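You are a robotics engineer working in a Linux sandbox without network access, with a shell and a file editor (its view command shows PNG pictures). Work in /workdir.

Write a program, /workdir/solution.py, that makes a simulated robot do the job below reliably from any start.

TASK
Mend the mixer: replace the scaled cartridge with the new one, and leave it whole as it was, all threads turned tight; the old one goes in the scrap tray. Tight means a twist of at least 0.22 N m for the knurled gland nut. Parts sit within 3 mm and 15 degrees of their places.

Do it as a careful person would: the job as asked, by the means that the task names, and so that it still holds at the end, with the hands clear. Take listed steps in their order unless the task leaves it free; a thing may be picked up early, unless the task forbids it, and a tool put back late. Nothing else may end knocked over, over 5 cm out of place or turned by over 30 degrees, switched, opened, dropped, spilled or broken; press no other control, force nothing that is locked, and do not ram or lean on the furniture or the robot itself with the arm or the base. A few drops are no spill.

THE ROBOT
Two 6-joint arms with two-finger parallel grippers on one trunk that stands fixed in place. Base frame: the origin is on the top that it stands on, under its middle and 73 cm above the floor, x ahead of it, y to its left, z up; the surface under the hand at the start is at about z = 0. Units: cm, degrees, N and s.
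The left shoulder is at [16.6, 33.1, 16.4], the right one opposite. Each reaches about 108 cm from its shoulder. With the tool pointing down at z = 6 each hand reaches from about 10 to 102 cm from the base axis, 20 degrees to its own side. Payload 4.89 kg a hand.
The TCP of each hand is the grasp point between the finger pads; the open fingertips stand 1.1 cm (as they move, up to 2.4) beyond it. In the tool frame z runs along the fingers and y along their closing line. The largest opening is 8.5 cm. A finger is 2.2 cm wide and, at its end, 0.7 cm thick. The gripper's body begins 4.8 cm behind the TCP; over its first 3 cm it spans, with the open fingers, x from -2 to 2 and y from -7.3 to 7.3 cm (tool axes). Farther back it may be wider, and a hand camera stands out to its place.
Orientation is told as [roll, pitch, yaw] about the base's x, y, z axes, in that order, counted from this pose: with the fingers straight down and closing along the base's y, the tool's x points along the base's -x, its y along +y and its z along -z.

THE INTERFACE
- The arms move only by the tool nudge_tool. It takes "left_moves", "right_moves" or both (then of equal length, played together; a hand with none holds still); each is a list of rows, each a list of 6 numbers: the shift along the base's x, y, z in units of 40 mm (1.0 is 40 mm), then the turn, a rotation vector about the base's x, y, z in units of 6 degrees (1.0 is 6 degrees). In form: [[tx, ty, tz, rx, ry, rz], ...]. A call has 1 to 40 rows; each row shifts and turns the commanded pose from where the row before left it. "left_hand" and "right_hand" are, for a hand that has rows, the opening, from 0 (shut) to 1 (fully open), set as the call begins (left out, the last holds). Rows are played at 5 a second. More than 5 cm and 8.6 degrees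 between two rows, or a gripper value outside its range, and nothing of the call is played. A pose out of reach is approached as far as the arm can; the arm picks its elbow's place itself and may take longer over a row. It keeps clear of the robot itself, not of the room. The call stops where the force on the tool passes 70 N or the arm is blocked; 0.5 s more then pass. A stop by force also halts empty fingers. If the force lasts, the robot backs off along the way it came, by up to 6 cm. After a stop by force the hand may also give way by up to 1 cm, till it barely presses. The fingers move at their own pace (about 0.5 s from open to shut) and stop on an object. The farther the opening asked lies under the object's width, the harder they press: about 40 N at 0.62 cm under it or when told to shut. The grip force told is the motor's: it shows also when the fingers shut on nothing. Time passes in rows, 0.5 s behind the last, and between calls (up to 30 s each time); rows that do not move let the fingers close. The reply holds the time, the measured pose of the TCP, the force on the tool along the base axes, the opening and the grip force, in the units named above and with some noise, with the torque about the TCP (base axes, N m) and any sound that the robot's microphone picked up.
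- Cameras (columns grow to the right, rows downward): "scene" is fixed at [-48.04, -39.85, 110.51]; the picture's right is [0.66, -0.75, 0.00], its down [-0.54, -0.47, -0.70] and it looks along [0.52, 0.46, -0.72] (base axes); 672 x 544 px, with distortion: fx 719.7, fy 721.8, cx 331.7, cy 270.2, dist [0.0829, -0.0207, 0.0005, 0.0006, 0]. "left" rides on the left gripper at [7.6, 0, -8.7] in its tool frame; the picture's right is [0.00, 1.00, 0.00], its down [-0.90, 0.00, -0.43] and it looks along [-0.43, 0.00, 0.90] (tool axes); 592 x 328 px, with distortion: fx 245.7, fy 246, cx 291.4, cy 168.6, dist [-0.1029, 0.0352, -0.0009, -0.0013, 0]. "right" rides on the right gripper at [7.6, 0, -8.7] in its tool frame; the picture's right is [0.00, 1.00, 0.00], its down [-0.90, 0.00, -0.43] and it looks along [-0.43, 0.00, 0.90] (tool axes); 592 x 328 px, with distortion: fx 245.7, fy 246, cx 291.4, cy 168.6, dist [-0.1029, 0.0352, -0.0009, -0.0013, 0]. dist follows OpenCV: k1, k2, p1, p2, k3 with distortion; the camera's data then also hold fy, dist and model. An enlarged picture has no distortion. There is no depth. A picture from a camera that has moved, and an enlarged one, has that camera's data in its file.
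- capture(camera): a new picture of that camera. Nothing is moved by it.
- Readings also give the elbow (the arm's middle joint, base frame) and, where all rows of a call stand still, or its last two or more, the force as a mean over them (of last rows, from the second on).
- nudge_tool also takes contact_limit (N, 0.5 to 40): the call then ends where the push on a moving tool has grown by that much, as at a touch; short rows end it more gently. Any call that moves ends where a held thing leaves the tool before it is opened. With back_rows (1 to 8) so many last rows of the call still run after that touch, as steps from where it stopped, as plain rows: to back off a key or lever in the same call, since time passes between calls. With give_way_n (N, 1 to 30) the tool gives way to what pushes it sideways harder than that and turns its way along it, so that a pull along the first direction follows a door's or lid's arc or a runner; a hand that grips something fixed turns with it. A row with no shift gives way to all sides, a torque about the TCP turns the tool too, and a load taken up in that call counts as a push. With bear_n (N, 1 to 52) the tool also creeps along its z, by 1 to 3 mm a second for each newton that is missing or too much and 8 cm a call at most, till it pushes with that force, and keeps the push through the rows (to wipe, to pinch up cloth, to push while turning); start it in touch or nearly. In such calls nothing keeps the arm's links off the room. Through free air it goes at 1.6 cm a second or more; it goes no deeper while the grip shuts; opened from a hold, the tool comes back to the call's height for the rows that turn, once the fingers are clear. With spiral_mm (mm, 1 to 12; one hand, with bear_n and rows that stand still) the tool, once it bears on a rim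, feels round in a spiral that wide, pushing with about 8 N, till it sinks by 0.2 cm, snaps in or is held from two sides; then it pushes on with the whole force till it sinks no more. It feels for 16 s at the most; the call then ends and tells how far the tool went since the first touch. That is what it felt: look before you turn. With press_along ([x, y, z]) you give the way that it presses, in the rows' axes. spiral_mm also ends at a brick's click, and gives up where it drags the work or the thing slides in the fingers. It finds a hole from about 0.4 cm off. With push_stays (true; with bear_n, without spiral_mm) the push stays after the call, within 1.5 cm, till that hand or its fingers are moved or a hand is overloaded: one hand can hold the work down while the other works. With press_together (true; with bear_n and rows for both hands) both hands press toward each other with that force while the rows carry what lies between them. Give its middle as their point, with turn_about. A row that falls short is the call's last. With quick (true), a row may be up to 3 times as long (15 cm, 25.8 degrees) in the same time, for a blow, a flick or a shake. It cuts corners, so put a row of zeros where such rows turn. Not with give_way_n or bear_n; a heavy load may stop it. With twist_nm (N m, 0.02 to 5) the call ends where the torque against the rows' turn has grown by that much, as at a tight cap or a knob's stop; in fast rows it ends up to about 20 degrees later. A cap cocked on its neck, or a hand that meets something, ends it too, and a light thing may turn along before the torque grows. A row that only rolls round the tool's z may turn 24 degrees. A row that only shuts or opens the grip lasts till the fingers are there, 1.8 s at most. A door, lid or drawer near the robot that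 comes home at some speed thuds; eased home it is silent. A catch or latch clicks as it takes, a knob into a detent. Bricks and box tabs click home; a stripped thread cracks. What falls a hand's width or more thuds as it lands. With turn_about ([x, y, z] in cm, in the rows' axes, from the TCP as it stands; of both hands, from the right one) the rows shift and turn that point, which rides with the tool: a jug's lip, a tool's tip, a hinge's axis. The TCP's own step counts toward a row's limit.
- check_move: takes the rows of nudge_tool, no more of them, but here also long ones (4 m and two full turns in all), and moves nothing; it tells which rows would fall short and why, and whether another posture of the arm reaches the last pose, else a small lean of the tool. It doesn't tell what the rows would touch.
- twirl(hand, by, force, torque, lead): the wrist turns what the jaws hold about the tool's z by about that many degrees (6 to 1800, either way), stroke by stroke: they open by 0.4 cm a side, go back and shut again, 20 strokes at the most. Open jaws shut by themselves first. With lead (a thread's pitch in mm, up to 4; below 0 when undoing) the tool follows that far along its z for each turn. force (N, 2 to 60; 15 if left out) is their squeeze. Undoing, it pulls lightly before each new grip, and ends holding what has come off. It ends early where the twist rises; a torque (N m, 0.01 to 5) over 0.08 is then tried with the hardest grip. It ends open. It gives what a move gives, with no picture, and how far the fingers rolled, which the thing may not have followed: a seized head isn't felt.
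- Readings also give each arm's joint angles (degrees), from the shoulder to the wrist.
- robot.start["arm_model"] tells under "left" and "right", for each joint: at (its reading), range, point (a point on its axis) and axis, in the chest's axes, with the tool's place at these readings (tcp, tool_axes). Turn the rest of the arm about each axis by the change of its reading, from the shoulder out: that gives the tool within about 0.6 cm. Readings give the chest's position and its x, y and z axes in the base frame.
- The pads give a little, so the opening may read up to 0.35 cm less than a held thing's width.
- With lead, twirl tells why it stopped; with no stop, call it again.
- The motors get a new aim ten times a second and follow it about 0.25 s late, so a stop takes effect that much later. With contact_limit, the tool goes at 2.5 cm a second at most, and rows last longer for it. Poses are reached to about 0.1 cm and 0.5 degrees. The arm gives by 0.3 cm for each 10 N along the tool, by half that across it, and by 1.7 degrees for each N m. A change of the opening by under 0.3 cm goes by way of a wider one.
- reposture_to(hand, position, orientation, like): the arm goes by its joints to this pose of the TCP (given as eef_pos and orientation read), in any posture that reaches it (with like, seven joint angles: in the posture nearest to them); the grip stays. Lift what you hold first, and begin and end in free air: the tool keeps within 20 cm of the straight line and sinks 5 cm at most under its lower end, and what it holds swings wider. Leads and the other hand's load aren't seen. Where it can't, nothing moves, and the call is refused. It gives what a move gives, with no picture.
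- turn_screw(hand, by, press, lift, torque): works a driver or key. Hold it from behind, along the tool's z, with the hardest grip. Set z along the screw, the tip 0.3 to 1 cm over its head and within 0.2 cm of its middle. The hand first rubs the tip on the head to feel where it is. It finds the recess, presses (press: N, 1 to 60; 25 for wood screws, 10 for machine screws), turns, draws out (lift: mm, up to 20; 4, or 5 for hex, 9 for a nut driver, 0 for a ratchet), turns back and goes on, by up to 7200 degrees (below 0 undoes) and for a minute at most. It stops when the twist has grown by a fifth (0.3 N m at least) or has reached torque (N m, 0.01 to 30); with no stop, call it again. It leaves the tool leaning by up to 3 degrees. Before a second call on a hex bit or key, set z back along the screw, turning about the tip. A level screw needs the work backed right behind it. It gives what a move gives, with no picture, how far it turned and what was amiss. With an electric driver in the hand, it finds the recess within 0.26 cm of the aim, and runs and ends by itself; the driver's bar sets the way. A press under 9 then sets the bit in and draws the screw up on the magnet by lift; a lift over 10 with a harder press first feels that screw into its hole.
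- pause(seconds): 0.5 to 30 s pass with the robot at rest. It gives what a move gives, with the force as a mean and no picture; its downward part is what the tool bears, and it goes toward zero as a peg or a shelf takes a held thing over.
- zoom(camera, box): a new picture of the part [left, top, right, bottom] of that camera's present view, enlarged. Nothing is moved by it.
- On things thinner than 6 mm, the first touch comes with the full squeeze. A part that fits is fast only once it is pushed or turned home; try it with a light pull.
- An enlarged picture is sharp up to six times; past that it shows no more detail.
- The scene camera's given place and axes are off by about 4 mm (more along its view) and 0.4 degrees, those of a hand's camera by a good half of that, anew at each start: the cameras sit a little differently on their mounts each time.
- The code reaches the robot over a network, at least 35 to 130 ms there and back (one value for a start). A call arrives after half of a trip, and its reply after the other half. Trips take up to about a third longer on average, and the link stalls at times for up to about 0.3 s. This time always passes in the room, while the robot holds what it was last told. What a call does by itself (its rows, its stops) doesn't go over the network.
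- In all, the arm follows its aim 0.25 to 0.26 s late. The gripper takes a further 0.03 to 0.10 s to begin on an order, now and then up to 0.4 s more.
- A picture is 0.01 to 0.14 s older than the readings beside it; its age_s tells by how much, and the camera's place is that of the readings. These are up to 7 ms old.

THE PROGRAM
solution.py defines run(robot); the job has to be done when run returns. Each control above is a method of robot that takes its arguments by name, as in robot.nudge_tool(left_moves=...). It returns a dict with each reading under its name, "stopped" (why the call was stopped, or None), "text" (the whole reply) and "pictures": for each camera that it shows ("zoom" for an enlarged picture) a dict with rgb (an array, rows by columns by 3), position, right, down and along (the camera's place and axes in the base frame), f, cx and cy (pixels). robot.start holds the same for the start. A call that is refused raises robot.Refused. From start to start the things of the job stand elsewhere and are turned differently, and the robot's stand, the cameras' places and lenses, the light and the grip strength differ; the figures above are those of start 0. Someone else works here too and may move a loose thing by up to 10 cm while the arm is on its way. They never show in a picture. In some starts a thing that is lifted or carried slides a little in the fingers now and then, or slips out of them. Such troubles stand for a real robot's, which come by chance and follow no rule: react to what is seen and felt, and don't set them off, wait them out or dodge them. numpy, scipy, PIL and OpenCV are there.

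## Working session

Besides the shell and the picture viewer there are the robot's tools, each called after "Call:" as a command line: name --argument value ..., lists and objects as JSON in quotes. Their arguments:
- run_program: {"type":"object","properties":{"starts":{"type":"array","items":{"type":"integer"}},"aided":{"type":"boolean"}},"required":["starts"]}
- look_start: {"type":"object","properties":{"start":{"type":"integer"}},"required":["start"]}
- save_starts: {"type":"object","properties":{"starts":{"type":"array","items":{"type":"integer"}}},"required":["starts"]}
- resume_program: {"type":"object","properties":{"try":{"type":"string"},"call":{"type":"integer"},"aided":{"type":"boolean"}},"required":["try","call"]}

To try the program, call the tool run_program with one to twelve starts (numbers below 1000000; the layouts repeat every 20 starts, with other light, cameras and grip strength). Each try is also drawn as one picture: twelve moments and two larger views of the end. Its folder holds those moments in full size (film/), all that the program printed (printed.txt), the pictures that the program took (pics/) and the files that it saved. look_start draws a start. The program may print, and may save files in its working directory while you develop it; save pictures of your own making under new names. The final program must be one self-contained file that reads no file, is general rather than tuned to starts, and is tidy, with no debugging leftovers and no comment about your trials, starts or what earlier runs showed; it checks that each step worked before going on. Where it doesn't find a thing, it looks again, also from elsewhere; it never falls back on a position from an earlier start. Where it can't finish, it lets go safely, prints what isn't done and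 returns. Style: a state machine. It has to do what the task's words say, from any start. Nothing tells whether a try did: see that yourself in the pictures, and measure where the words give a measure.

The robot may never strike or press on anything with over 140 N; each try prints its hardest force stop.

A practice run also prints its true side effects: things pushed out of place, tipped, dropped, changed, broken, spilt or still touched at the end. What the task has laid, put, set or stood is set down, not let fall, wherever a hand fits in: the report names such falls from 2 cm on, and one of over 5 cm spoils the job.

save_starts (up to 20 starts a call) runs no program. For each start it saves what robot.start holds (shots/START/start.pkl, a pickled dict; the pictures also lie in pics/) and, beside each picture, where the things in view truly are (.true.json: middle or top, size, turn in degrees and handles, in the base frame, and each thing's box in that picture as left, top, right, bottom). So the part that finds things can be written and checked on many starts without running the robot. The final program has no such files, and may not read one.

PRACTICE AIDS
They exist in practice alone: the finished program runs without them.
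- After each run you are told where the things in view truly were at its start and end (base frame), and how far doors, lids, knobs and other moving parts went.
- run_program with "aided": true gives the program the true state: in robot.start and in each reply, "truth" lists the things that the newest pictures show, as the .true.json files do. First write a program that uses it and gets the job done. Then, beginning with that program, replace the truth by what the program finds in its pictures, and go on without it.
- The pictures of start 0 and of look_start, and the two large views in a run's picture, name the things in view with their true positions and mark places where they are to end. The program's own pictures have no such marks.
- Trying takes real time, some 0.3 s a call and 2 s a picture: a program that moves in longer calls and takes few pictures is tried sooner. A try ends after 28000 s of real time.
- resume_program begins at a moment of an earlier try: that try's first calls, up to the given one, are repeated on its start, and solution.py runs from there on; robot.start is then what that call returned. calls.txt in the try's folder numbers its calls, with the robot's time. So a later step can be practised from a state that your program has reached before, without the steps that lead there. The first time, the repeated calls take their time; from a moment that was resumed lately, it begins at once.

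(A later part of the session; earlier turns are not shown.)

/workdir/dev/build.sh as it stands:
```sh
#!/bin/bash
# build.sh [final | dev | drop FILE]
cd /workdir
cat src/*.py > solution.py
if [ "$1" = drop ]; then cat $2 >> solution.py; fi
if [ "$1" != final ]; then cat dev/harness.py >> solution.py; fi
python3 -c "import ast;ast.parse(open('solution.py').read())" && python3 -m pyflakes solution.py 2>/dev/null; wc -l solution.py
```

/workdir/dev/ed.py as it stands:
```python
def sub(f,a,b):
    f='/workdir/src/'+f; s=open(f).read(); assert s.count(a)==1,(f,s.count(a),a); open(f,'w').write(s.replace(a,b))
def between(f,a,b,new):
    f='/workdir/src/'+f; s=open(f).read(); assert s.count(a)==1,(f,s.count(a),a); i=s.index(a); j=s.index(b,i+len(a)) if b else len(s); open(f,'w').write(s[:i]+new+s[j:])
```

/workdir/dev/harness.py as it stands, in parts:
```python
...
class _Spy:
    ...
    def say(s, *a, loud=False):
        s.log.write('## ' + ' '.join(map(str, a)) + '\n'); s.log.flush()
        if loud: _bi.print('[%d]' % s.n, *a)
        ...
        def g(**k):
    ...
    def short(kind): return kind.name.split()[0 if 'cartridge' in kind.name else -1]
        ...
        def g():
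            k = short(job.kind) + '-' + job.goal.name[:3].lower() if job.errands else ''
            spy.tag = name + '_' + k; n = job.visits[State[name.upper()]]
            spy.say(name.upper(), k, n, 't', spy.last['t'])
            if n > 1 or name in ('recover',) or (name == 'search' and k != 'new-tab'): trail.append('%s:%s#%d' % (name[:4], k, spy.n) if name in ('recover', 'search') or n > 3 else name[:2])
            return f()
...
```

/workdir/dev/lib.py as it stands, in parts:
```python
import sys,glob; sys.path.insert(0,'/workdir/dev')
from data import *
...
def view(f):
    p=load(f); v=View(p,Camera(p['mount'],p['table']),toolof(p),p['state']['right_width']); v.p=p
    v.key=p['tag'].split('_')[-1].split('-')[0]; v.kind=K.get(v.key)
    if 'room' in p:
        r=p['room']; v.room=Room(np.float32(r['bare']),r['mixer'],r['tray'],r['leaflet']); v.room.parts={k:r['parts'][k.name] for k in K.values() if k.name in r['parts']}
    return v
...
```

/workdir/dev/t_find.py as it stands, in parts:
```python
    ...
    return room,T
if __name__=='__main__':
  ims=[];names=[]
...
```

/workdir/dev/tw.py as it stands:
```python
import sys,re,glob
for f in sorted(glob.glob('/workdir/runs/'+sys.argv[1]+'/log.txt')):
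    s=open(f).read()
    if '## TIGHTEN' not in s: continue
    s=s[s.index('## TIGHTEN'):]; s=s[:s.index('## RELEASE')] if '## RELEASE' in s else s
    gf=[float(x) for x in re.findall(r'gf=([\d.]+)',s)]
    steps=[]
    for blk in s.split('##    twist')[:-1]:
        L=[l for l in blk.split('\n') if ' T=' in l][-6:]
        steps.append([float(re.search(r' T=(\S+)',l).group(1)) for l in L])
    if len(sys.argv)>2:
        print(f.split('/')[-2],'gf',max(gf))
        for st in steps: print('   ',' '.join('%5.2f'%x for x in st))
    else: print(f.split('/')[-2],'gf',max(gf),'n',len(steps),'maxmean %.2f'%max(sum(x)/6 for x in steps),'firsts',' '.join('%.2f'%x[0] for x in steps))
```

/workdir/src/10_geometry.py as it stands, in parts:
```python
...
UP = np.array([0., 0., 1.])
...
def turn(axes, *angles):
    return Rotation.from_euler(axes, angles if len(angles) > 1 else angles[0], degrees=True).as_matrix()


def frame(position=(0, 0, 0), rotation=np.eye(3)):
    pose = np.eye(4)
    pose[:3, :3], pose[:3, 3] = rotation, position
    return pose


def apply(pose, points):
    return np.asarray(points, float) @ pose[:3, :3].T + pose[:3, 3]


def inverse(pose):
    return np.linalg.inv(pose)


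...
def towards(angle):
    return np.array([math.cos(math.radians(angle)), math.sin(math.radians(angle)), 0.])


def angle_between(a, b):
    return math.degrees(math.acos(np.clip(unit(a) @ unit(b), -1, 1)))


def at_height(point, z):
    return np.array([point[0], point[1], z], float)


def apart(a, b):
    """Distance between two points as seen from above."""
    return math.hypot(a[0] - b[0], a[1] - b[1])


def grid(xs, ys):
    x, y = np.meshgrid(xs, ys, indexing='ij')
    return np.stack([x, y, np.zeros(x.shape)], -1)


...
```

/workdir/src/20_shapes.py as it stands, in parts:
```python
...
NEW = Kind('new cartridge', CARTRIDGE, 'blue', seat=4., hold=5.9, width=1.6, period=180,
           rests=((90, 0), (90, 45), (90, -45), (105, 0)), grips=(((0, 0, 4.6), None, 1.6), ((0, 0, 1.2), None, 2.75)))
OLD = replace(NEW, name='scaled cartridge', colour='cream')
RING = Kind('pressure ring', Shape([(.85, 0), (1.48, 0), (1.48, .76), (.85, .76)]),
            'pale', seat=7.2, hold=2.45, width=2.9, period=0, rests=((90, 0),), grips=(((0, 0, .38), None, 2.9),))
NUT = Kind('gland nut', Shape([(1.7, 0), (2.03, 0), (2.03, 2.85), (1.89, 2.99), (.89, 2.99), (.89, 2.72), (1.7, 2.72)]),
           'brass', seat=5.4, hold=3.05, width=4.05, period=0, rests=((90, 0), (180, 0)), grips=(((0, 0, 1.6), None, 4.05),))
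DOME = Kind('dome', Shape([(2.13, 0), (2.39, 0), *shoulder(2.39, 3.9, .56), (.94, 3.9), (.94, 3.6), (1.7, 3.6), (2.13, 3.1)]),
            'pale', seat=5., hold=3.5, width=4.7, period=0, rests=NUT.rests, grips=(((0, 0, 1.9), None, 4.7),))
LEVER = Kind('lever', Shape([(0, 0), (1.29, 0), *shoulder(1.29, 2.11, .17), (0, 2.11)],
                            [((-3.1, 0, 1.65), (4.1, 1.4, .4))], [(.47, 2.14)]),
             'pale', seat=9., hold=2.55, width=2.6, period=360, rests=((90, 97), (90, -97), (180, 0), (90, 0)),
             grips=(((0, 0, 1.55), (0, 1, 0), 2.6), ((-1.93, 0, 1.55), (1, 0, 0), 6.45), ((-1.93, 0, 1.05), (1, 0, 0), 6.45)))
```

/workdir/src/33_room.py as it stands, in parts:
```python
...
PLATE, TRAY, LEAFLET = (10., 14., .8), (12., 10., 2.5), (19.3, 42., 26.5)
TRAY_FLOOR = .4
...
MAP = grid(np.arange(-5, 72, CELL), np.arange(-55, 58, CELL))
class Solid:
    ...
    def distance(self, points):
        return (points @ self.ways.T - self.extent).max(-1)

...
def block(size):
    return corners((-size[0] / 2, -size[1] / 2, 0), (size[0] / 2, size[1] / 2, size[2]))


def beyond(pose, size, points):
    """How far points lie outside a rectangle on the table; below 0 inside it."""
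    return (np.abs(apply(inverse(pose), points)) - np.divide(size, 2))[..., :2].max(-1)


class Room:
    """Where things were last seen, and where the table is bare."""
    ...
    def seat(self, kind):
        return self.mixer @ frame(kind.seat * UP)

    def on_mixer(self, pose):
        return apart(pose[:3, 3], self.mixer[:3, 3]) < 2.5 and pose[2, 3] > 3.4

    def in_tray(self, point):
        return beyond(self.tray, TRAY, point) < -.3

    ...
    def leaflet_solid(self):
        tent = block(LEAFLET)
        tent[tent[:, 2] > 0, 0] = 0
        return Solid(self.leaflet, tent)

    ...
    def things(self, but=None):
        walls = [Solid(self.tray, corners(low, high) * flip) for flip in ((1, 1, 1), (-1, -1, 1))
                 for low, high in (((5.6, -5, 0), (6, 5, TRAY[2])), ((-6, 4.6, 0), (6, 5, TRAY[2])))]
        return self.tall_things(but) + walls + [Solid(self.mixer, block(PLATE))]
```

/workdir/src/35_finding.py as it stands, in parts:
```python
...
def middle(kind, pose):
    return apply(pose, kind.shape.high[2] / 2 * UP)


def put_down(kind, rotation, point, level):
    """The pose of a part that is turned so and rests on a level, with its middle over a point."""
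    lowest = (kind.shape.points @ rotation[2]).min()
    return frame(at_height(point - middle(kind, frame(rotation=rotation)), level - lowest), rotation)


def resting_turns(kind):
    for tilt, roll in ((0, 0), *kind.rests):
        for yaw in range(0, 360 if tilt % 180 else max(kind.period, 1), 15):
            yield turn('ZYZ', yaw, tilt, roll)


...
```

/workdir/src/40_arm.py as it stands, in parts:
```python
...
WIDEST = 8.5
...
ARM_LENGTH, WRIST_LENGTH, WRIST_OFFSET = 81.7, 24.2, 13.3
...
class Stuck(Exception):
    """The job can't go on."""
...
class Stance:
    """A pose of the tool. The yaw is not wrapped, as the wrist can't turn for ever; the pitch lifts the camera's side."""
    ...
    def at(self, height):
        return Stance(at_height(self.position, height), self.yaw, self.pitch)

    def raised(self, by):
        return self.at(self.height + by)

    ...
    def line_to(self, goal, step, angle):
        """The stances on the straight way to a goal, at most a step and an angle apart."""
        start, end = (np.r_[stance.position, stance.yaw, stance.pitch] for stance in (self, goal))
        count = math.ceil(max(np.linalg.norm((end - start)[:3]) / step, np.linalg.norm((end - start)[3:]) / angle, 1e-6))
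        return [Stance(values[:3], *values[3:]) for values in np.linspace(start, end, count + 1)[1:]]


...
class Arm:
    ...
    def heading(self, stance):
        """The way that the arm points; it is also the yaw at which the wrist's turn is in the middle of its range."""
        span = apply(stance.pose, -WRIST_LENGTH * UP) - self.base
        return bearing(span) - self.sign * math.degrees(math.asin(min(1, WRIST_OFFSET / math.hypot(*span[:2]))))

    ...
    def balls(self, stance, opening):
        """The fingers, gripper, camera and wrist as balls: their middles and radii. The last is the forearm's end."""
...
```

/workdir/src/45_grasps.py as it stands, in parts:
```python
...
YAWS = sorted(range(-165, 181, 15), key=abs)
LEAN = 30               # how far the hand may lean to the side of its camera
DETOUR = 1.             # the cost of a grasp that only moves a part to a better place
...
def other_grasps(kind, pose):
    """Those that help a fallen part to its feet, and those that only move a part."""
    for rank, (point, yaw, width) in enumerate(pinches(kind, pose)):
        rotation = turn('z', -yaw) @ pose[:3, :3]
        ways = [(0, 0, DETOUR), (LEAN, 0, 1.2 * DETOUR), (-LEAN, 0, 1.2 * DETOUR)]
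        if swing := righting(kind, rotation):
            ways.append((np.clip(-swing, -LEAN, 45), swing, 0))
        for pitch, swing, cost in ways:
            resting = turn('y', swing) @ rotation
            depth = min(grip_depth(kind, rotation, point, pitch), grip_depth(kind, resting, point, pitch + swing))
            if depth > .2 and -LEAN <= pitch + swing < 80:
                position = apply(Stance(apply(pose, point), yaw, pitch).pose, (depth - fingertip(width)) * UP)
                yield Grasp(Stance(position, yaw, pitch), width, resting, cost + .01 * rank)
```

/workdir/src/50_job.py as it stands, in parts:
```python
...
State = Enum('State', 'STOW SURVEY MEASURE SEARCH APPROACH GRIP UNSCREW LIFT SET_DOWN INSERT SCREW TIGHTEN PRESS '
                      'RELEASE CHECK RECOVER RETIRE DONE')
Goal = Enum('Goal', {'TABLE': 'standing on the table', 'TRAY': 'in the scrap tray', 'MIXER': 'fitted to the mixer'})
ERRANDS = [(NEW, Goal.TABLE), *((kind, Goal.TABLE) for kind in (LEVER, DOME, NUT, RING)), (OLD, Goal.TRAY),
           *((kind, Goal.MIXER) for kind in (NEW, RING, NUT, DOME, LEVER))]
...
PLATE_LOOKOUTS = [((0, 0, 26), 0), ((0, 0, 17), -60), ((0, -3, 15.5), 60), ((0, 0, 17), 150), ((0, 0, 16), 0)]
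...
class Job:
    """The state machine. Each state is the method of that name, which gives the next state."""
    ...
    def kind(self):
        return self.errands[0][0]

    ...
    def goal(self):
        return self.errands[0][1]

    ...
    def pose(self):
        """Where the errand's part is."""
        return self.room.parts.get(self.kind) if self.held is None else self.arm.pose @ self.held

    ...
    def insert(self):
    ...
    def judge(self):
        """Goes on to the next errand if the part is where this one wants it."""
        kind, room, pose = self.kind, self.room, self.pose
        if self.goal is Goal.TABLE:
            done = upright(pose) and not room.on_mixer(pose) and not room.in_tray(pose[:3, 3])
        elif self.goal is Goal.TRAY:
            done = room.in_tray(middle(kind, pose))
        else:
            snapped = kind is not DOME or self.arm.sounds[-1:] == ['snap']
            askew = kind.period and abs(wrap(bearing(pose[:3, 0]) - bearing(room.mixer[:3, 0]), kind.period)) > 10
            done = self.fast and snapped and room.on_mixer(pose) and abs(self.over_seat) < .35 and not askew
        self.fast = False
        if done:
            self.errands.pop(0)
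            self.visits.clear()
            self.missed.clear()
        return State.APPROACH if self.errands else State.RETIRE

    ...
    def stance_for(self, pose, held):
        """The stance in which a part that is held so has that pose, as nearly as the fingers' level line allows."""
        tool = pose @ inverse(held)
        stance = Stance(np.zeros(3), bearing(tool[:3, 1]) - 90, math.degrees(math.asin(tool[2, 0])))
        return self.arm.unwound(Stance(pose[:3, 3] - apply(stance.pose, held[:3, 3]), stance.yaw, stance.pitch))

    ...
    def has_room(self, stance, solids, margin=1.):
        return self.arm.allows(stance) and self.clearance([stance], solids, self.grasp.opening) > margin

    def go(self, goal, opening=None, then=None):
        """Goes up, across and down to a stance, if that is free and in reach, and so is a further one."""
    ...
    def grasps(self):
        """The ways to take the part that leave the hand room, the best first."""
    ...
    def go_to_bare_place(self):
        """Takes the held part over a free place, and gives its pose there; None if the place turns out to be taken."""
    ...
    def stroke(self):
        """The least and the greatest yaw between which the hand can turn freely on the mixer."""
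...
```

Call:
run_program --starts '[112,113,114,115,116,117,118,119,129,130,131,120]'

```text
start 112: the program ran to its end; ended at 506 s after 390 calls; force stops 0; side effects: none; picture: runs/027_start112/film.png
truly, at the start (base frame, cm): new cartridge middle [44.9, 18.1, 3.2], turned 87.0 degrees; mixer lever middle [32.0, 15.0, 10.0], turned -90.0 degrees; chrome dome middle [34.0, 15.0, 6.9], turned -90.0 degrees; mixer leaflet middle [59.2, 22.1, 13.3], turned -93.0 degrees; scrap tray middle [32.2, -14.1, 1.3], turned -79.0 degrees
truly, at the end (base frame, cm): new cartridge middle [34.0, 15.0, 7.2], turned 89.0 degrees; mixer lever middle [32.1, 15.0, 10.0], turned -90.0 degrees; chrome dome middle [34.0, 15.0, 6.9], turned -90.0 degrees; scaled cartridge middle [32.0, -14.0, 3.6], turned -84.0 degrees; scrap tray top [32.2, -14.1, 0.4], turned -79.0 degrees; mixer leaflet middle [59.2, 22.1, 13.3], turned -93.0 degrees; scrap tray middle [32.2, -14.1, 1.3], turned -79.0 degrees
[390] Done: the mixer is whole with its new cartridge, and the scaled one is in the tray.
[390] t 506.4 real 833 extra:

start 113: the program ran to its end; ended at 598 s after 478 calls; force stops 0; side effects: none; picture: runs/027_start113/film.png
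truly, at the start (base frame, cm): new cartridge middle [40.3, 10.0, 3.2], turned -34.0 degrees; mixer lever middle [32.0, 10.0, 10.0], turned -90.0 degrees; chrome dome middle [34.0, 10.0, 6.9], turned -90.0 degrees; scrap tray top [29.6, -11.3, 0.4], turned -64.0 degrees; mixer leaflet middle [56.4, 3.4, 13.3], turned -97.0 degrees; scrap tray middle [29.6, -11.3, 1.3], turned -64.0 degrees
truly, at the end (base frame, cm): new cartridge middle [34.0, 10.0, 7.2], turned -92.0 degrees; mixer lever middle [32.1, 10.0, 10.0], turned -90.0 degrees; chrome dome middle [34.0, 10.0, 6.9], turned -90.0 degrees; scaled cartridge middle [29.5, -11.0, 3.6], turned -90.0 degrees; scrap tray top [29.6, -11.3, 0.4], turned -64.0 degrees; mixer leaflet middle [56.4, 3.4, 13.3], turned -97.0 degrees; scrap tray middle [29.6, -11.3, 1.3], turned -64.0 degrees
[478] Done: the mixer is whole with its new cartridge, and the scaled one is in the tray.
[478] t 597.8 real 985 extra: sc ti

start 114: the program ran to its end; ended at 505 s after 383 calls; force stops 0; side effects: none; picture: runs/027_start114/film.png
truly, at the start (base frame, cm): new cartridge middle [30.2, -4.8, 3.2], turned -47.0 degrees; mixer lever middle [27.0, 10.0, 10.0], turned -90.0 degrees; chrome dome middle [29.0, 10.0, 6.9], turned -90.0 degrees; scrap tray top [17.5, -13.4, 0.4], turned 131.0 degrees; mixer leaflet middle [52.4, 9.9, 13.3], turned -78.0 degrees
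truly, at the end (base frame, cm): mixer lever middle [27.1, 10.1, 10.0], turned -90.0 degrees; chrome dome middle [29.0, 10.0, 6.9], turned -90.0 degrees; scaled cartridge middle [18.0, -13.0, 3.6], turned -90.0 degrees; scrap tray top [17.5, -13.4, 0.4], turned 131.0 degrees; mixer leaflet middle [52.4, 9.9, 13.3], turned -78.0 degrees; scrap tray middle [17.5, -13.4, 1.3], turned 131.0 degrees
[383] Done: the mixer is whole with its new cartridge, and the scaled one is in the tray.
[383] t 505.0 real 851 extra:

start 115: the program ran to its end; ended at 519 s after 392 calls; force stops 0; side effects: none; picture: runs/027_start115/film.png
truly, at the start (base frame, cm): new cartridge middle [20.2, -9.3, 3.2], turned -98.0 degrees; mixer lever middle [22.0, 5.0, 10.0], turned -90.0 degrees; chrome dome middle [24.0, 5.0, 6.9], turned -90.0 degrees; scrap tray top [32.1, -23.5, 0.4], turned -73.0 degrees; mixer leaflet middle [43.7, 14.1, 13.3], turned -72.0 degrees; scrap tray middle [32.1, -23.5, 1.3], turned -73.0 degrees
truly, at the end (base frame, cm): mixer lever middle [22.0, 5.0, 10.0], turned -90.0 degrees; chrome dome middle [24.0, 5.0, 6.9], turned -89.0 degrees; scaled cartridge middle [32.0, -23.6, 3.6], turned -89.0 degrees; scrap tray top [32.1, -23.5, 0.4], turned -73.0 degrees; mixer leaflet middle [43.7, 14.1, 13.3], turned -72.0 degrees; scrap tray middle [32.1, -23.5, 1.3], turned -73.0 degrees
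[392] Done: the mixer is whole with its new cartridge, and the scaled one is in the tray.
[392] t 518.8 real 855 extra: sear:ring-mix#222 ap

start 116: the program ran to its end; ended at 514 s after 389 calls; force stops 0; side effects: none; picture: runs/027_start116/film.png
truly, at the start (base frame, cm): new cartridge middle [31.0, 12.4, 3.2], turned -164.0 degrees; mixer lever middle [22.0, 5.0, 10.0], turned -90.0 degrees; chrome dome middle [24.0, 5.0, 6.9], turned -90.0 degrees; mixer leaflet middle [47.1, 2.7, 13.3], turned -88.0 degrees
truly, at the end (base frame, cm): mixer lever middle [22.0, 5.0, 10.0], turned -90.0 degrees; chrome dome middle [24.0, 5.0, 6.9], turned -90.0 degrees; scaled cartridge middle [20.0, -15.5, 3.6], turned -89.0 degrees; scrap tray top [20.1, -16.0, 0.4], turned -61.0 degrees; mixer leaflet middle [47.1, 2.7, 13.3], turned -88.0 degrees; scrap tray middle [20.1, -16.0, 1.3], turned -61.0 degrees
[389] Done: the mixer is whole with its new cartridge, and the scaled one is in the tray.
[389] t 514.5 real 860 extra:

start 117: the program ran to its end; ended at 585 s after 435 calls; force stops 0; side effects: none; picture: runs/027_start117/film.png
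truly, at the start (base frame, cm): new cartridge middle [19.7, 13.3, 3.2], turned 76.0 degrees; mixer lever middle [32.0, 10.0, 10.0], turned -90.0 degrees; chrome dome middle [34.0, 10.0, 6.9], turned -90.0 degrees; mixer leaflet middle [60.5, 15.1, 13.3], turned -82.0 degrees; scrap tray middle [33.9, -8.8, 1.3], turned 98.0 degrees
truly, at the end (base frame, cm): mixer lever middle [32.1, 10.0, 10.0], turned -90.0 degrees; chrome dome middle [34.0, 10.0, 6.9], turned -89.0 degrees; scaled cartridge middle [33.9, -8.4, 3.6], turned -91.0 degrees; scrap tray top [33.9, -8.8, 0.4], turned 98.0 degrees; mixer leaflet middle [60.5, 15.1, 13.3], turned -82.0 degrees; scrap tray middle [33.9, -8.8, 1.3], turned 98.0 degrees
[435] Done: the mixer is whole with its new cartridge, and the scaled one is in the tray.
[435] t 584.5 real 927 extra:

start 118: the program ran to its end; ended at 549 s after 391 calls; force stops 0; side effects: none; picture: runs/027_start118/film.png
truly, at the start (base frame, cm): new cartridge middle [10.5, 0.4, 3.2], turned -16.0 degrees; mixer lever middle [27.0, 15.0, 10.0], turned -90.0 degrees; chrome dome middle [29.0, 15.0, 6.9], turned -90.0 degrees; scrap tray top [24.1, -9.5, 0.4], turned 41.0 degrees; mixer leaflet middle [48.6, 23.8, 13.3], turned -99.0 degrees; scrap tray middle [24.1, -9.5, 1.3], turned 41.0 degrees
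truly, at the end (base frame, cm): mixer lever middle [27.0, 15.0, 10.0], turned -90.0 degrees; chrome dome middle [29.0, 15.0, 6.9], turned -90.0 degrees; scaled cartridge middle [24.0, -9.5, 3.6], turned -89.0 degrees; scrap tray top [24.1, -9.5, 0.4], turned 41.0 degrees; mixer leaflet middle [48.6, 23.8, 13.3], turned -99.0 degrees; scrap tray middle [24.1, -9.5, 1.3], turned 41.0 degrees
[391] Done: the mixer is whole with its new cartridge, and the scaled one is in the tray.
[391] t 548.8 real 846 extra:

start 119: the program ran to its end; ended at 524 s after 407 calls; force stops 0; side effects: none; picture: runs/027_start119/film.png
truly, at the start (base frame, cm): new cartridge middle [40.4, 5.2, 3.2], turned 158.0 degrees; mixer lever middle [32.0, 20.0, 10.0], turned -90.0 degrees; chrome dome middle [34.0, 20.0, 6.9], turned -90.0 degrees; scrap tray top [31.4, -8.7, 0.4], turned -52.0 degrees; scrap tray middle [31.4, -8.7, 1.3], turned -52.0 degrees; mixer leaflet middle [58.1, 14.5, 13.3], turned -84.0 degrees
truly, at the end (base frame, cm): new cartridge middle [34.0, 20.0, 7.2], turned 90.0 degrees; mixer lever middle [32.0, 20.0, 10.0], turned -90.0 degrees; chrome dome middle [34.0, 20.0, 6.9], turned -90.0 degrees; scaled cartridge middle [31.5, -8.5, 3.6], turned -90.0 degrees; scrap tray top [31.4, -8.7, 0.4], turned -52.0 degrees; mixer leaflet middle [58.1, 14.5, 13.3], turned -84.0 degrees; scrap tray middle [31.4, -8.7, 1.3], turned -52.0 degrees
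[407] Done: the mixer is whole with its new cartridge, and the scaled one is in the tray.
[407] t 524.1 real 857 extra:

start 129: the program ran to its end; ended at 620 s after 485 calls; force stops 0; side effects: none; picture: runs/027_start129/film.png
truly, at the start (base frame, cm): new cartridge middle [24.0, -29.6, 3.2], turned -174.0 degrees; mixer lever middle [27.0, 5.0, 10.0], turned -90.0 degrees; chrome dome middle [29.0, 5.0, 6.9], turned -90.0 degrees; scrap tray top [34.5, -26.9, 0.4], turned -87.0 degrees; mixer leaflet middle [53.3, 9.3, 13.3], turned -100.0 degrees; scrap tray middle [34.5, -26.9, 1.3], turned -87.0 degrees
truly, at the end (base frame, cm): mixer lever middle [27.0, 5.0, 10.0], turned -90.0 degrees; chrome dome middle [29.0, 5.0, 6.9], turned -89.0 degrees; scaled cartridge middle [34.3, -26.0, 3.6], turned -91.0 degrees; scrap tray top [34.5, -26.9, 0.4], turned -87.0 degrees; mixer leaflet middle [53.3, 9.3, 13.3], turned -100.0 degrees; scrap tray middle [34.5, -26.9, 1.3], turned -87.0 degrees
[485] Done: the mixer is whole with its new cartridge, and the scaled one is in the tray.
[485] t 619.4 real 1041 extra: ap gr li in pr re ch sc ti

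start 130: the program ran to its end; ended at 609 s after 448 calls; force stops 0; side effects: none; picture: runs/027_start130/film.png
truly, at the start (base frame, cm): new cartridge middle [9.9, 2.1, 3.2], turned 169.0 degrees; mixer lever middle [22.0, 15.0, 10.0], turned -90.0 degrees; chrome dome middle [24.0, 15.0, 6.9], turned -90.0 degrees; mixer leaflet middle [40.5, 18.8, 13.3], turned -86.0 degrees; scrap tray middle [18.9, -10.8, 1.3], turned -122.0 degrees
truly, at the end (base frame, cm): mixer lever middle [22.0, 15.0, 10.0], turned -90.0 degrees; chrome dome middle [24.0, 15.0, 6.9], turned -63.0 degrees; scaled cartridge middle [19.0, -11.0, 3.6], turned -88.0 degrees; scrap tray top [18.9, -10.8, 0.4], turned -122.0 degrees; mixer leaflet middle [40.5, 18.8, 13.3], turned -86.0 degrees; scrap tray middle [18.9, -10.8, 1.3], turned -122.0 degrees
[448] Done: the mixer is whole with its new cartridge, and the scaled one is in the tray.
[448] t 609.3 real 1002 extra: sear:dome-mix#392 ap

start 131: the program ran to its end; ended at 675 s after 504 calls; force stops 0; side effects: none; picture: runs/027_start131/film.png
truly, at the start (base frame, cm): new cartridge middle [20.2, 1.1, 3.2], turned 40.0 degrees; mixer lever middle [32.0, 5.0, 10.0], turned -90.0 degrees; chrome dome middle [34.0, 5.0, 6.9], turned -90.0 degrees; scrap tray top [33.5, -22.1, 0.4], turned -170.0 degrees; mixer leaflet middle [54.7, 9.6, 13.3], turned -94.0 degrees; scrap tray middle [33.5, -22.1, 1.3], turned -170.0 degrees
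truly, at the end (base frame, cm): mixer lever middle [32.0, 5.0, 10.0], turned -90.0 degrees; chrome dome middle [34.0, 5.0, 6.9], turned -89.0 degrees; scaled cartridge middle [33.5, -22.0, 3.6], turned -88.0 degrees; scrap tray top [33.5, -22.1, 0.4], turned -170.0 degrees; mixer leaflet middle [54.8, 9.6, 13.3], turned -94.0 degrees; scrap tray middle [33.5, -22.1, 1.3], turned -170.0 degrees
[504] Done: the mixer is whole with its new cartridge, and the scaled one is in the tray.
[504] t 675.1 real 1060 extra: reco:lever-tab#57 sear:lever-tab#60 ap gr li sear:lever-tab#86 ap gr li se re ch sc ti

start 120: the program ran to its end; ended at 553 s after 412 calls; force stops 0; side effects: none; picture: runs/027_start120/film.png
truly, at the start (base frame, cm): new cartridge middle [9.2, 16.3, 3.2], turned 48.0 degrees; mixer lever middle [22.0, 20.0, 10.0], turned -90.0 degrees; chrome dome middle [24.0, 20.0, 6.9], turned -90.0 degrees; scrap tray top [25.0, -1.6, 0.4], turned 17.0 degrees; mixer leaflet middle [51.1, 28.3, 13.3], turned -95.0 degrees; scrap tray middle [25.0, -1.6, 1.3], turned 17.0 degrees
truly, at the end (base frame, cm): mixer lever middle [22.1, 20.0, 10.0], turned -90.0 degrees; chrome dome middle [24.0, 20.0, 6.9], turned -94.0 degrees; scaled cartridge middle [25.0, -1.5, 3.6], turned -89.0 degrees; scrap tray top [25.0, -1.6, 0.4], turned 17.0 degrees; mixer leaflet middle [51.1, 28.3, 13.3], turned -95.0 degrees; scrap tray middle [25.0, -1.6, 1.3], turned 17.0 degrees
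[412] Done: the mixer is whole with its new cartridge, and the scaled one is in the tray.
[412] t 553.1 real 887 extra:
```

```bash
cd /workdir/runs; python3 ../dev/tw.py '027*'; grep '^## [A-Z]' 027_start129/log.txt | awk '$4>1' | head; sed -n '/## INSERT \(new\|ring\)-mix 1/,/## APPROACH/p' 027_start129/log.txt | cut -c1-230 | head -60
```

```text
027_start112 gf 36.7 n 10 maxmean 0.33 firsts 0.42 0.40 0.27 0.17 0.49 0.45 0.68 0.73 0.57 0.56
027_start113 gf 32.7 n 23 maxmean 0.31 firsts 0.05 0.22 0.21 0.25 0.31 0.23 0.18 0.27 0.24 0.21 0.45 0.40 0.42 0.38 0.32 0.30 0.32 0.46 0.41 0.63 0.52 0.42 0.38
027_start114 gf 31.3 n 8 maxmean 0.40 firsts 0.22 0.02 0.11 0.39 0.44 0.49 0.56 0.57
027_start115 gf 27.4 n 7 maxmean 0.40 firsts 0.32 0.24 0.28 0.24 0.20 0.35 0.51
027_start116 gf 34.2 n 9 maxmean 0.37 firsts 0.20 -0.07 -0.04 0.32 0.09 0.48 0.51 0.58 0.65
027_start117 gf 26.7 n 16 maxmean 0.27 firsts 0.30 0.45 0.52 0.40 0.43 0.31 0.24 0.29 0.25 0.11 0.35 0.47 0.45 0.36 0.31 0.27
027_start118 gf 41.7 n 8 maxmean 0.29 firsts 0.14 0.26 0.35 0.41 0.21 0.39 0.44 0.17
027_start119 gf 33.2 n 12 maxmean 0.35 firsts 0.19 0.18 0.20 0.28 0.33 0.34 0.28 0.51 0.63 0.53 0.45 0.31
027_start120 gf 36.3 n 12 maxmean 0.34 firsts 0.12 0.22 0.14 0.29 0.44 0.44 0.50 0.62 0.61 0.57 0.46 0.19
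027_start129 gf 37.5 n 18 maxmean 0.27 firsts 0.15 0.06 0.23 0.18 0.48 0.54 0.45 0.44 0.35 0.34 0.24 0.45 0.46 0.55 0.58 0.51 0.41 0.08
027_start130 gf 42.4 n 16 maxmean 0.32 firsts 0.13 0.30 0.33 0.44 0.41 0.35 0.33 0.25 0.13 0.47 0.59 0.63 0.74 0.47 0.42 0.46
027_start131 gf 33.4 n 20 maxmean 0.36 firsts 0.13 0.28 0.35 0.30 0.33 0.34 0.46 0.47 0.47 0.55 0.53 0.54 0.43 0.42 0.24 0.32 0.24 0.16 0.73 0.63
## APPROACH ring-mix 2 t 316.1
## GRIP ring-mix 2 t 320.4
## LIFT ring-mix 2 t 325.0
## INSERT ring-mix 2 t 328.0
## PRESS ring-mix 2 t 338.9
## RELEASE ring-mix 2 t 341.4
## CHECK ring-mix 2 t 344.3
## SCREW nut-mix 2 t 528.5
## TIGHTEN nut-mix 2 t 534.5
## RETIRE  1 t 617.7
## INSERT new-mix 1 t 265.9
214 nudge {moves: 12} t=269.4 p=[29.34, 4.87, 15.89] o=[-0.2, -0.5, 53.8] F=[-0.5, -0.6, 0.2] T=-0.01 w=1.53 gf=36.7 
215 zoom insert_new-mix
##    find_in_hand new 0.59 foot [29.29  4.8   9.65] tilt 0 yaw 180 (0.2s)
216 nudge {moves: 7} t=271.8 p=[29.29, 5.1, 14.14] o=[-0.1, -0.4, 54.3] F=[0.3, 0.3, -0.2] T=-0.01 w=1.53 gf=37.4 
217 zoom insert_new-mix
##    find_in_hand new 0.61 foot [29.23  5.03  7.89] tilt 0 yaw -180 (0.2s)
218 nudge {moves: 4} t=273.5 p=[29.19, 5.15, 13.13] o=[-0.1, -0.3, 53.8] F=[-0.7, 0.1, -0.9] T=0.03 w=1.53 gf=36.9 
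219 nudge {moves: 22, contact_limit: 5} t=278.6 p=[29.1, 5.07, 10.19] o=[-0.1, -0.3, 53.8] F=[1.4, 0.7, 1.6] T=-0.02 w=1.53 gf=36.4 stopped in row 22 (right hand): CONTACT
220 zoom insert_new-mix
##    find_in_hand new 0.60 foot [29.03  5.    3.94] tilt 0 yaw 180 (0.2s)
## PRESS new-mix 1 t 278.6
221 nudge {moves: 8, bear_n: 8} t=281.1 p=[29.15, 5.14, 10.17] o=[-0.1, -0.2, 53.8] F=[-1.6, -0.9, 7.2] T=-0.01 w=1.53 gf=36.8 
## RELEASE new-mix 1 t 281.1
222 nudge {moves: 1, hand: 0.42} t=282.6 p=[29.14, 5.14, 10.17] o=[-0.1, -0.3, 53.8] F=[0.5, 1.1, -0.6] T=0.01 w=3.64 gf=0.1 
223 nudge {moves: 4} t=284.0 p=[29.26, 5.12, 15.84] o=[-0.1, -0.3, 53.8] F=[-0.8, 0.0, 0.0] T=0.01 w=3.64 gf=0.0 
## CHECK new-mix 1 t 284.0
224 zoom check_new-mix
##    find_on_mixer new 0.69 foot [29.01  5.    4.08] tilt 0 yaw -1 (0.2s)
## APPROACH ring-mix 1 t 284.0
## INSERT ring-mix 1 t 298.9
238 nudge {moves: 5} t=301.0 p=[28.77, 5.04, 16.08] o=[0.1, -0.2, 0.2] F=[0.2, -0.1, 0.4] T=-0.03 w=2.88 gf=36.7 
239 zoom insert_ring-mix
##    find_in_hand ring 0.67 foot [28.79  5.05 13.62] tilt 0 yaw 0 (0.1s)
240 nudge {moves: 6} t=303.1 p=[28.92, 5.03, 14.41] o=[0.1, -0.2, 0.2] F=[-0.4, -0.3, -0.1] T=0.03 w=2.88 gf=36.8 
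241 zoom insert_ring-mix
##    find_in_hand ring 0.67 foot [28.94  5.04 11.95] tilt 0 yaw 0 (0.1s)
242 nudge {moves: 4} t=304.8 p=[29.08, 5.01, 13.52] o=[0.1, -0.2, 0.2] F=[0.5, 0.9, -0.7] T=-0.02 w=2.88 gf=36.5 
243 nudge {moves: 28, contact_limit: 5} t=310.7 p=[29.1, 5.06, 9.65] o=[0.1, -0.2, 0.2] F=[0.7, -0.4, 0.6] T=0.0 w=2.88 gf=36.7 stopped in row 27 (right hand): CONTACT
244 zoom insert_ring-mix
##    find_in_hand ring 0.56 foot [29.12  5.07  7.19] tilt 0 yaw 0 (0.1s)
## PRESS ring-mix 1 t 310.7
245 nudge {moves: 8, bear_n: 8} t=313.2 p=[29.1, 5.09, 9.65] o=[-0.1, -0.3, 0.2] F=[-2.2, -0.8, 8.2] T=0.01 w=2.88 gf=36.5 
## RELEASE ring-mix 1 t 313.2
246 nudge {moves: 1, hand: 0.58} t=314.6 p=[29.1, 5.08, 9.65] o=[-0.2, -0.3, 0.2] F=[-0.1, -0.2, 0.9] T=0.02 w=4.94 gf=0.1 
247 nudge {moves: 4} t=316.1 p=[29.26, 5.07, 15.55] o=[-0.1, -0.3, 0.2] F=[-0.9, 0.7, 0.1] T=0.01 w=4.94 gf=0.0 
## CHECK ring-mix 1 t 316.1
248 zoom check_ring-mix
##    find_on_mixer ring 0.65 foot [29.    5.03  7.55] tilt 0 yaw 0 (0.1s)
## APPROACH ring-mix 2 t 316.1
```

```bash
cd /workdir; python3 - <<'EOF'
import sys; sys.path.insert(0,'/workdir/dev')
from ed import *
sub('50_job.py',"room.on_mixer(pose) and abs(self.over_seat) < .35 and not askew","room.on_mixer(pose) and abs(self.over_seat) < .5 and not askew")
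EOF
cd dev; python3 - <<'EOF'
from lib import *
import glob
for s in (100,109,110,116):
    f=sorted(glob.glob('/workdir/runs/02[57]_start%d/*_approach_lever-tab.pkl'%s))[0]
    v=view(f); b=v.room.bare
    im=np.uint8(b*255); cv2.imwrite('/tmp/b%d.png'%s,im)
ims=[cv2.resize(cv2.imread('/tmp/b%d.png'%s)[::-1,::-1],None,fx=2,fy=2,interpolation=0) for s in (100,109,110,116)]
cv2.imwrite('/workdir/pics/a.png',np.vstack([np.hstack(ims[:2]),np.hstack(ims[2:])]))
EOF
```

```text
(no output)
```

View /workdir/pics/a.png

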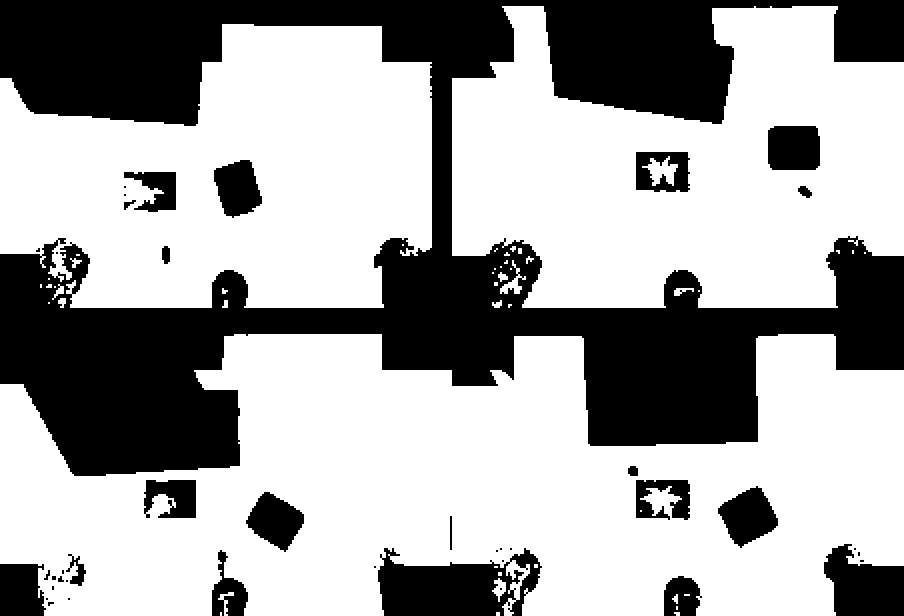

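```bash
cd /workdir/dev; cat > mc.py <<'EOF'
from lib import *
import sys, multiprocessing as mp
class Fake(Arm):
    def __init__(s):
        s.side,s.sign='right',1; s.shoulder=np.array([6,-42,16.4]); s.base=at_height(s.shoulder,0); s.opening=8.5; s.n=0
        s.set(Stance(np.array([30,0,38.])))
    def set(s,st): s.stance=st; s.pose=s.aim=st.pose; s.position=st.position
    def ok(s,st):
        w=apply(st.pose,-WRIST_LENGTH*UP); m,r=s.balls(st,s.opening)
        if apart(w,s.base)<(25.3 if w[2]<28 else 22): return False
        if np.linalg.norm(m[-1]-s.shoulder)>ARM_LENGTH or abs(st.yaw-s.heading(st))>175: return False
        for y in (-42,42):
            d=np.hypot(m[:,0]-6,m[:,1]-y)-r
            if d[m[:,2]<28].min(initial=99)<8.5: return False
        return True
    def reaches(s,*route):
        s.n+=1
        return all(s.ok(x) for a,b in zip((s.stance,*route),route) for x in a.line_to(b,15,30))
    def move(s,goal,step=4,opening=None,**k):
        s.set(goal)
        if opening: s.opening=opening
    def look(s): return None
def job_of(room):
    j=Job.__new__(Job); j.arm=Fake(); j.errands=list(ERRANDS); j.visits=Counter(); j.room=room; j.grasp=None; j.missed=[]; j.held=None
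    j.all_coloured=lambda *a: True
    return j
def free(room,kind,pose,gap):
    pts=apply(pose,kind.shape.points[::7])
    return min(s.distance(pts).min() for s in room.things(but=kind))>gap and min(apart(pose[:3,3],(6,y)) for y in (-42,42))>11 and not room.in_tray(pose[:3,3]) and pose[0,3]>0
def layout(r):
    while True:
        m=frame((r.uniform(23,35),r.uniform(3,22),0))
        lf=frame(m[:3,3]+(r.uniform(16,28),r.uniform(-11,11),0),turn('z',r.uniform(-20,20)))
        if beyond(lf,LEAFLET,apply(m,block(PLATE))).min()<1: continue
        t=frame(m[:3,3]+(r.uniform(-17,10),r.uniform(-36,-14),0),turn('z',r.uniform(0,180)))
        tp=apply(t,grid(np.linspace(-6,6,7),np.linspace(-5,5,7)).reshape(-1,3))
        if min(beyond(lf,LEAFLET,tp).min(),beyond(m,PLATE,tp).min())<1 or apart(t[:3,3],(6,-42))<24 or np.hypot(*tp[:,:2].T).min()<6: continue
        bare=np.float32((beyond(m,PLATE,MAP)>0)&(beyond(t,TRAY,MAP)>0)&(beyond(lf,LEAFLET,MAP)>0)&(MAP[...,0]<57)&(MAP[...,1]>-50)&(MAP[...,1]<52)&~((MAP[...,0]<9)&(np.abs(MAP[...,1])>36)))
        room=Room(bare,m,t,lf); room.parts={k:room.seat(k) for k in (OLD,RING,NUT,DOME,LEVER)}
        for _ in range(100):
            p=frame((r.uniform(6,48),r.uniform(-34,38),0),turn('z',r.uniform(0,360)))
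            if free(room,NEW,p,0): room.parts[NEW]=p; bare[np.linalg.norm(MAP-p[:3,3],axis=-1)<1.5]=0; return room
def take(j):
    for j.grasp in j.grasps():
        if j.go(j.grasp.stance.raised(7),WIDEST,then=j.grasp.stance): break
    else: raise Stuck('no grasp')
    j.arm.move(j.grasp.stance,opening=j.grasp.width); j.held=inverse(j.arm.pose)@j.pose
def park(j):
    j.arm.move(j.arm.stance.at(16)); place=j.go_to_bare_place(); j.arm.move(j.stance_for(place,j.held)); leave(j,place)
def leave(j,place):
    j.room.parts[j.kind]=place; j.held=None; j.arm.move(j.arm.stance.raised(6),opening=j.grasp.opening)
def sim(args):
    seed,mode=args
    r=np.random.default_rng(seed); room=layout(r); j=job_of(room); notes=[]; j.errands.pop(0); victim=r.integers(5)
    try:
        n=sum(j.go(Stance(room.mixer[:3,3]+o,y)) for o,y in PLATE_LOOKOUTS)
        if n<4: notes.append('looks%d'%n)
        while j.errands:
            k=j.kind
            if j.goal is Goal.MIXER and mode and (mode==2 or len(j.errands)-1==victim):
                for _ in range(200):
                    p=j.pose[:3,3]+r.uniform(3,10)*towards(r.uniform(0,360)); rots=list(resting_turns(k))
                    p=put_down(k,rots[r.integers(len(rots))] if mode==2 else turn('z',r.uniform(0,360)),p,0)
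                    if free(room,k,p,.1): room.parts[k]=p; break
            for tries in range(5):
                take(j)
                if k is NUT and j.goal is Goal.TABLE:
                    a,b=j.stroke()
                    if b-a<200: notes.append('stroke%d'%(b-a))
                if j.grasp.direct: break
                if not mode: notes.append('indirect')
                park(j)
                if k is RING: room.parts[k]=put_down(k,np.eye(3),j.pose[:3,3],0) if j.pose[2,2]>.8 else j.pose
            else: raise Stuck('loop')
            if j.goal is Goal.TABLE: park(j)
            elif j.goal is Goal.TRAY:
                j.arm.move(j.arm.stance.at(16))
                for yaw in YAWS:
                    place=put_down(k,turn('z',yaw)@j.grasp.resting,room.tray[:3,3],TRAY_FLOOR); st=j.stance_for(place,j.held)
                    if j.has_room(st,room.things(but=k),.3) and j.go(st.at(22),then=st): break
                else: raise Stuck('tray')
                j.arm.move(st); leave(j,place)
            else:
                j.arm.move(j.arm.stance.at(16))
                for yaw in YAWS if not k.period else range(0,360,k.period):
                    place=room.seat(k)@frame(rotation=turn('z',yaw)); st=j.stance_for(place,j.held)
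                    if j.has_room(st,[room.leaflet_solid()]) and j.go(st.at(16),then=st): break
                else: raise Stuck('insert')
                if k is NUT: j.stroke()
                j.arm.move(st); leave(j,place)
            j.errands.pop(0)
        return seed,None,notes
    except Stuck as e:
        p=j.pose
        gaps=[round(float(s.distance(middle(j.kind,p))),1) for s in room.things(but=j.kind)]
        return seed,'%s %s %s at %s tilt %.0f mixer %s leaflet %s nearest #%d %.1f dbase %.0f'%(e,j.kind.name,j.goal.name,p[:2,3],angle_between(p[:3,2],UP),room.mixer[:2,3],room.leaflet[:2,3],np.argmin(gaps),min(gaps),apart(p[:3,3],j.arm.base)),notes
if __name__=='__main__':
    cv2.setNumThreads(1)
    mode,n=int(sys.argv[1]),int(sys.argv[2])
    with mp.Pool() as P: res=P.map(sim,[(s,mode) for s in range(n)],1)
    for s,e,no in res:
        if e: print(s,e,no)
    print('fail',sum(bool(e) for _,e,_ in res),'of',n,Counter(x for _,_,no in res for x in no))
EOF
nproc; export OMP_NUM_THREADS=1; time python3 mc.py 0 200
```

```text
2
fail 0 of 200 Counter({'indirect': 22})
real	2m52.926s
user	5m37.810s
sys	0m0.257s
```

```bash
cd /workdir/dev; export OMP_NUM_THREADS=1; time python3 mc.py 1 200; time timeout 380 python3 mc.py 2 100
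```

```text
24 no grasp pressure ring MIXER at [35.97 30.84] tilt 0 mixer [26.96 10.7 ] leaflet [49.86 10.84] nearest #0 3.3 dbase 79 []
50 no grasp pressure ring MIXER at [44.74  6.75] tilt 0 mixer [32.45 18.84] leaflet [55.02 29.26] nearest #0 3.0 dbase 62 []
61 no grasp pressure ring MIXER at [36.39 29.22] tilt 0 mixer [25.31 16.02] leaflet [49.33 18.33] nearest #0 2.7 dbase 77 []
fail 3 of 200 Counter()
18 no grasp pressure ring MIXER at [46.5  -7.41] tilt 90 mixer [29.77 15.24] leaflet [52.69 14.7 ] nearest #0 2.3 dbase 53 []
41 no grasp lever MIXER at [39.99 11.03] tilt 90 mixer [34.45 17.59] leaflet [51.96 24.78] nearest #13 1.6 dbase 63 []
43 no grasp pressure ring MIXER at [ 28.18 -16.02] tilt 90 mixer [30.83  3.83] leaflet [47.07 11.29] nearest #12 1.7 dbase 34 []
50 no grasp pressure ring MIXER at [48.55  5.66] tilt 90 mixer [32.45 18.84] leaflet [55.02 29.26] nearest #0 3.1 dbase 64 []
79 no grasp pressure ring MIXER at [49.69 -5.71] tilt 90 mixer [34.04  4.36] leaflet [61.11 -5.85] nearest #0 1.5 dbase 57 []
fail 5 of 100 Counter()
real	3m11.664s
user	6m12.308s
sys	0m0.354s

real	3m38.665s
user	7m6.980s
sys	0m0.391s
```

```bash
cd /workdir; python3 - <<'EOF'
import sys; sys.path.insert(0,'/workdir/dev')
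from ed import *
sub('45_grasps.py',"""        ways = [(0, 0, DETOUR), (LEAN, 0, 1.2 * DETOUR), (-LEAN, 0, 1.2 * DETOUR)]
""","""        ways = [(lean * LEAN, 0, DETOUR + .2 * abs(lean)) for lean in (0, .5, -.5, 1, -1)]
""")
sub('20_shapes.py',"grips=(((0, 0, .38), None, 2.9),))","grips=(((0, 0, .38), None, 2.9), ((0, 0, .6), None, 2.9)))")
EOF
cat > dev/odd.py <<'EOF'


def _DROP(spy, job, short):
    import random
    rnd = random.SystemRandom(); grasps = job.grasps; done = {}
    def odd():
        gs = grasps(); key = (job.kind.name, job.goal)
        if job.goal is Goal.MIXER and not job.room.on_mixer(job.pose) and not job.visits[State.LIFT] and job.visits[State.APPROACH] < 4:
            others = [g for g in gs if not g.direct and (g.stance.pitch or rnd.random() < .3)]
            rnd.shuffle(others); gs = others + gs
            if others: spy.say('ODD', short(job.kind), others[0].width, others[0].stance.pitch, round(others[0].stance.yaw), others[0].stance.position)
        return gs
    job.grasps = odd
EOF
dev/build.sh drop dev/odd.py; cd dev; OMP_NUM_THREADS=1 python3 - <<'EOF'
from mc import *
for s in (24,50,61): print(sim((s,1)))
for s in (18,41,43,50,79): print(sim((s,2)))
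EOF
```

```text
1489 solution.py
(24, None, [])
(50, None, [])
(61, None, [])
(18, 'no grasp pressure ring MIXER at [46.5  -7.41] tilt 90 mixer [29.77 15.24] leaflet [52.69 14.7 ] nearest #0 2.3 dbase 53', [])
(41, 'no grasp lever MIXER at [39.99 11.03] tilt 90 mixer [34.45 17.59] leaflet [51.96 24.78] nearest #13 1.6 dbase 63', [])
(43, 'no grasp pressure ring MIXER at [ 28.18 -16.02] tilt 90 mixer [30.83  3.83] leaflet [47.07 11.29] nearest #12 1.7 dbase 34', [])
(50, 'no grasp pressure ring MIXER at [48.55  5.66] tilt 90 mixer [32.45 18.84] leaflet [55.02 29.26] nearest #0 3.1 dbase 64', [])
(79, 'no grasp pressure ring MIXER at [49.69 -5.71] tilt 90 mixer [34.04  4.36] leaflet [61.11 -5.85] nearest #0 1.5 dbase 57', [])
```

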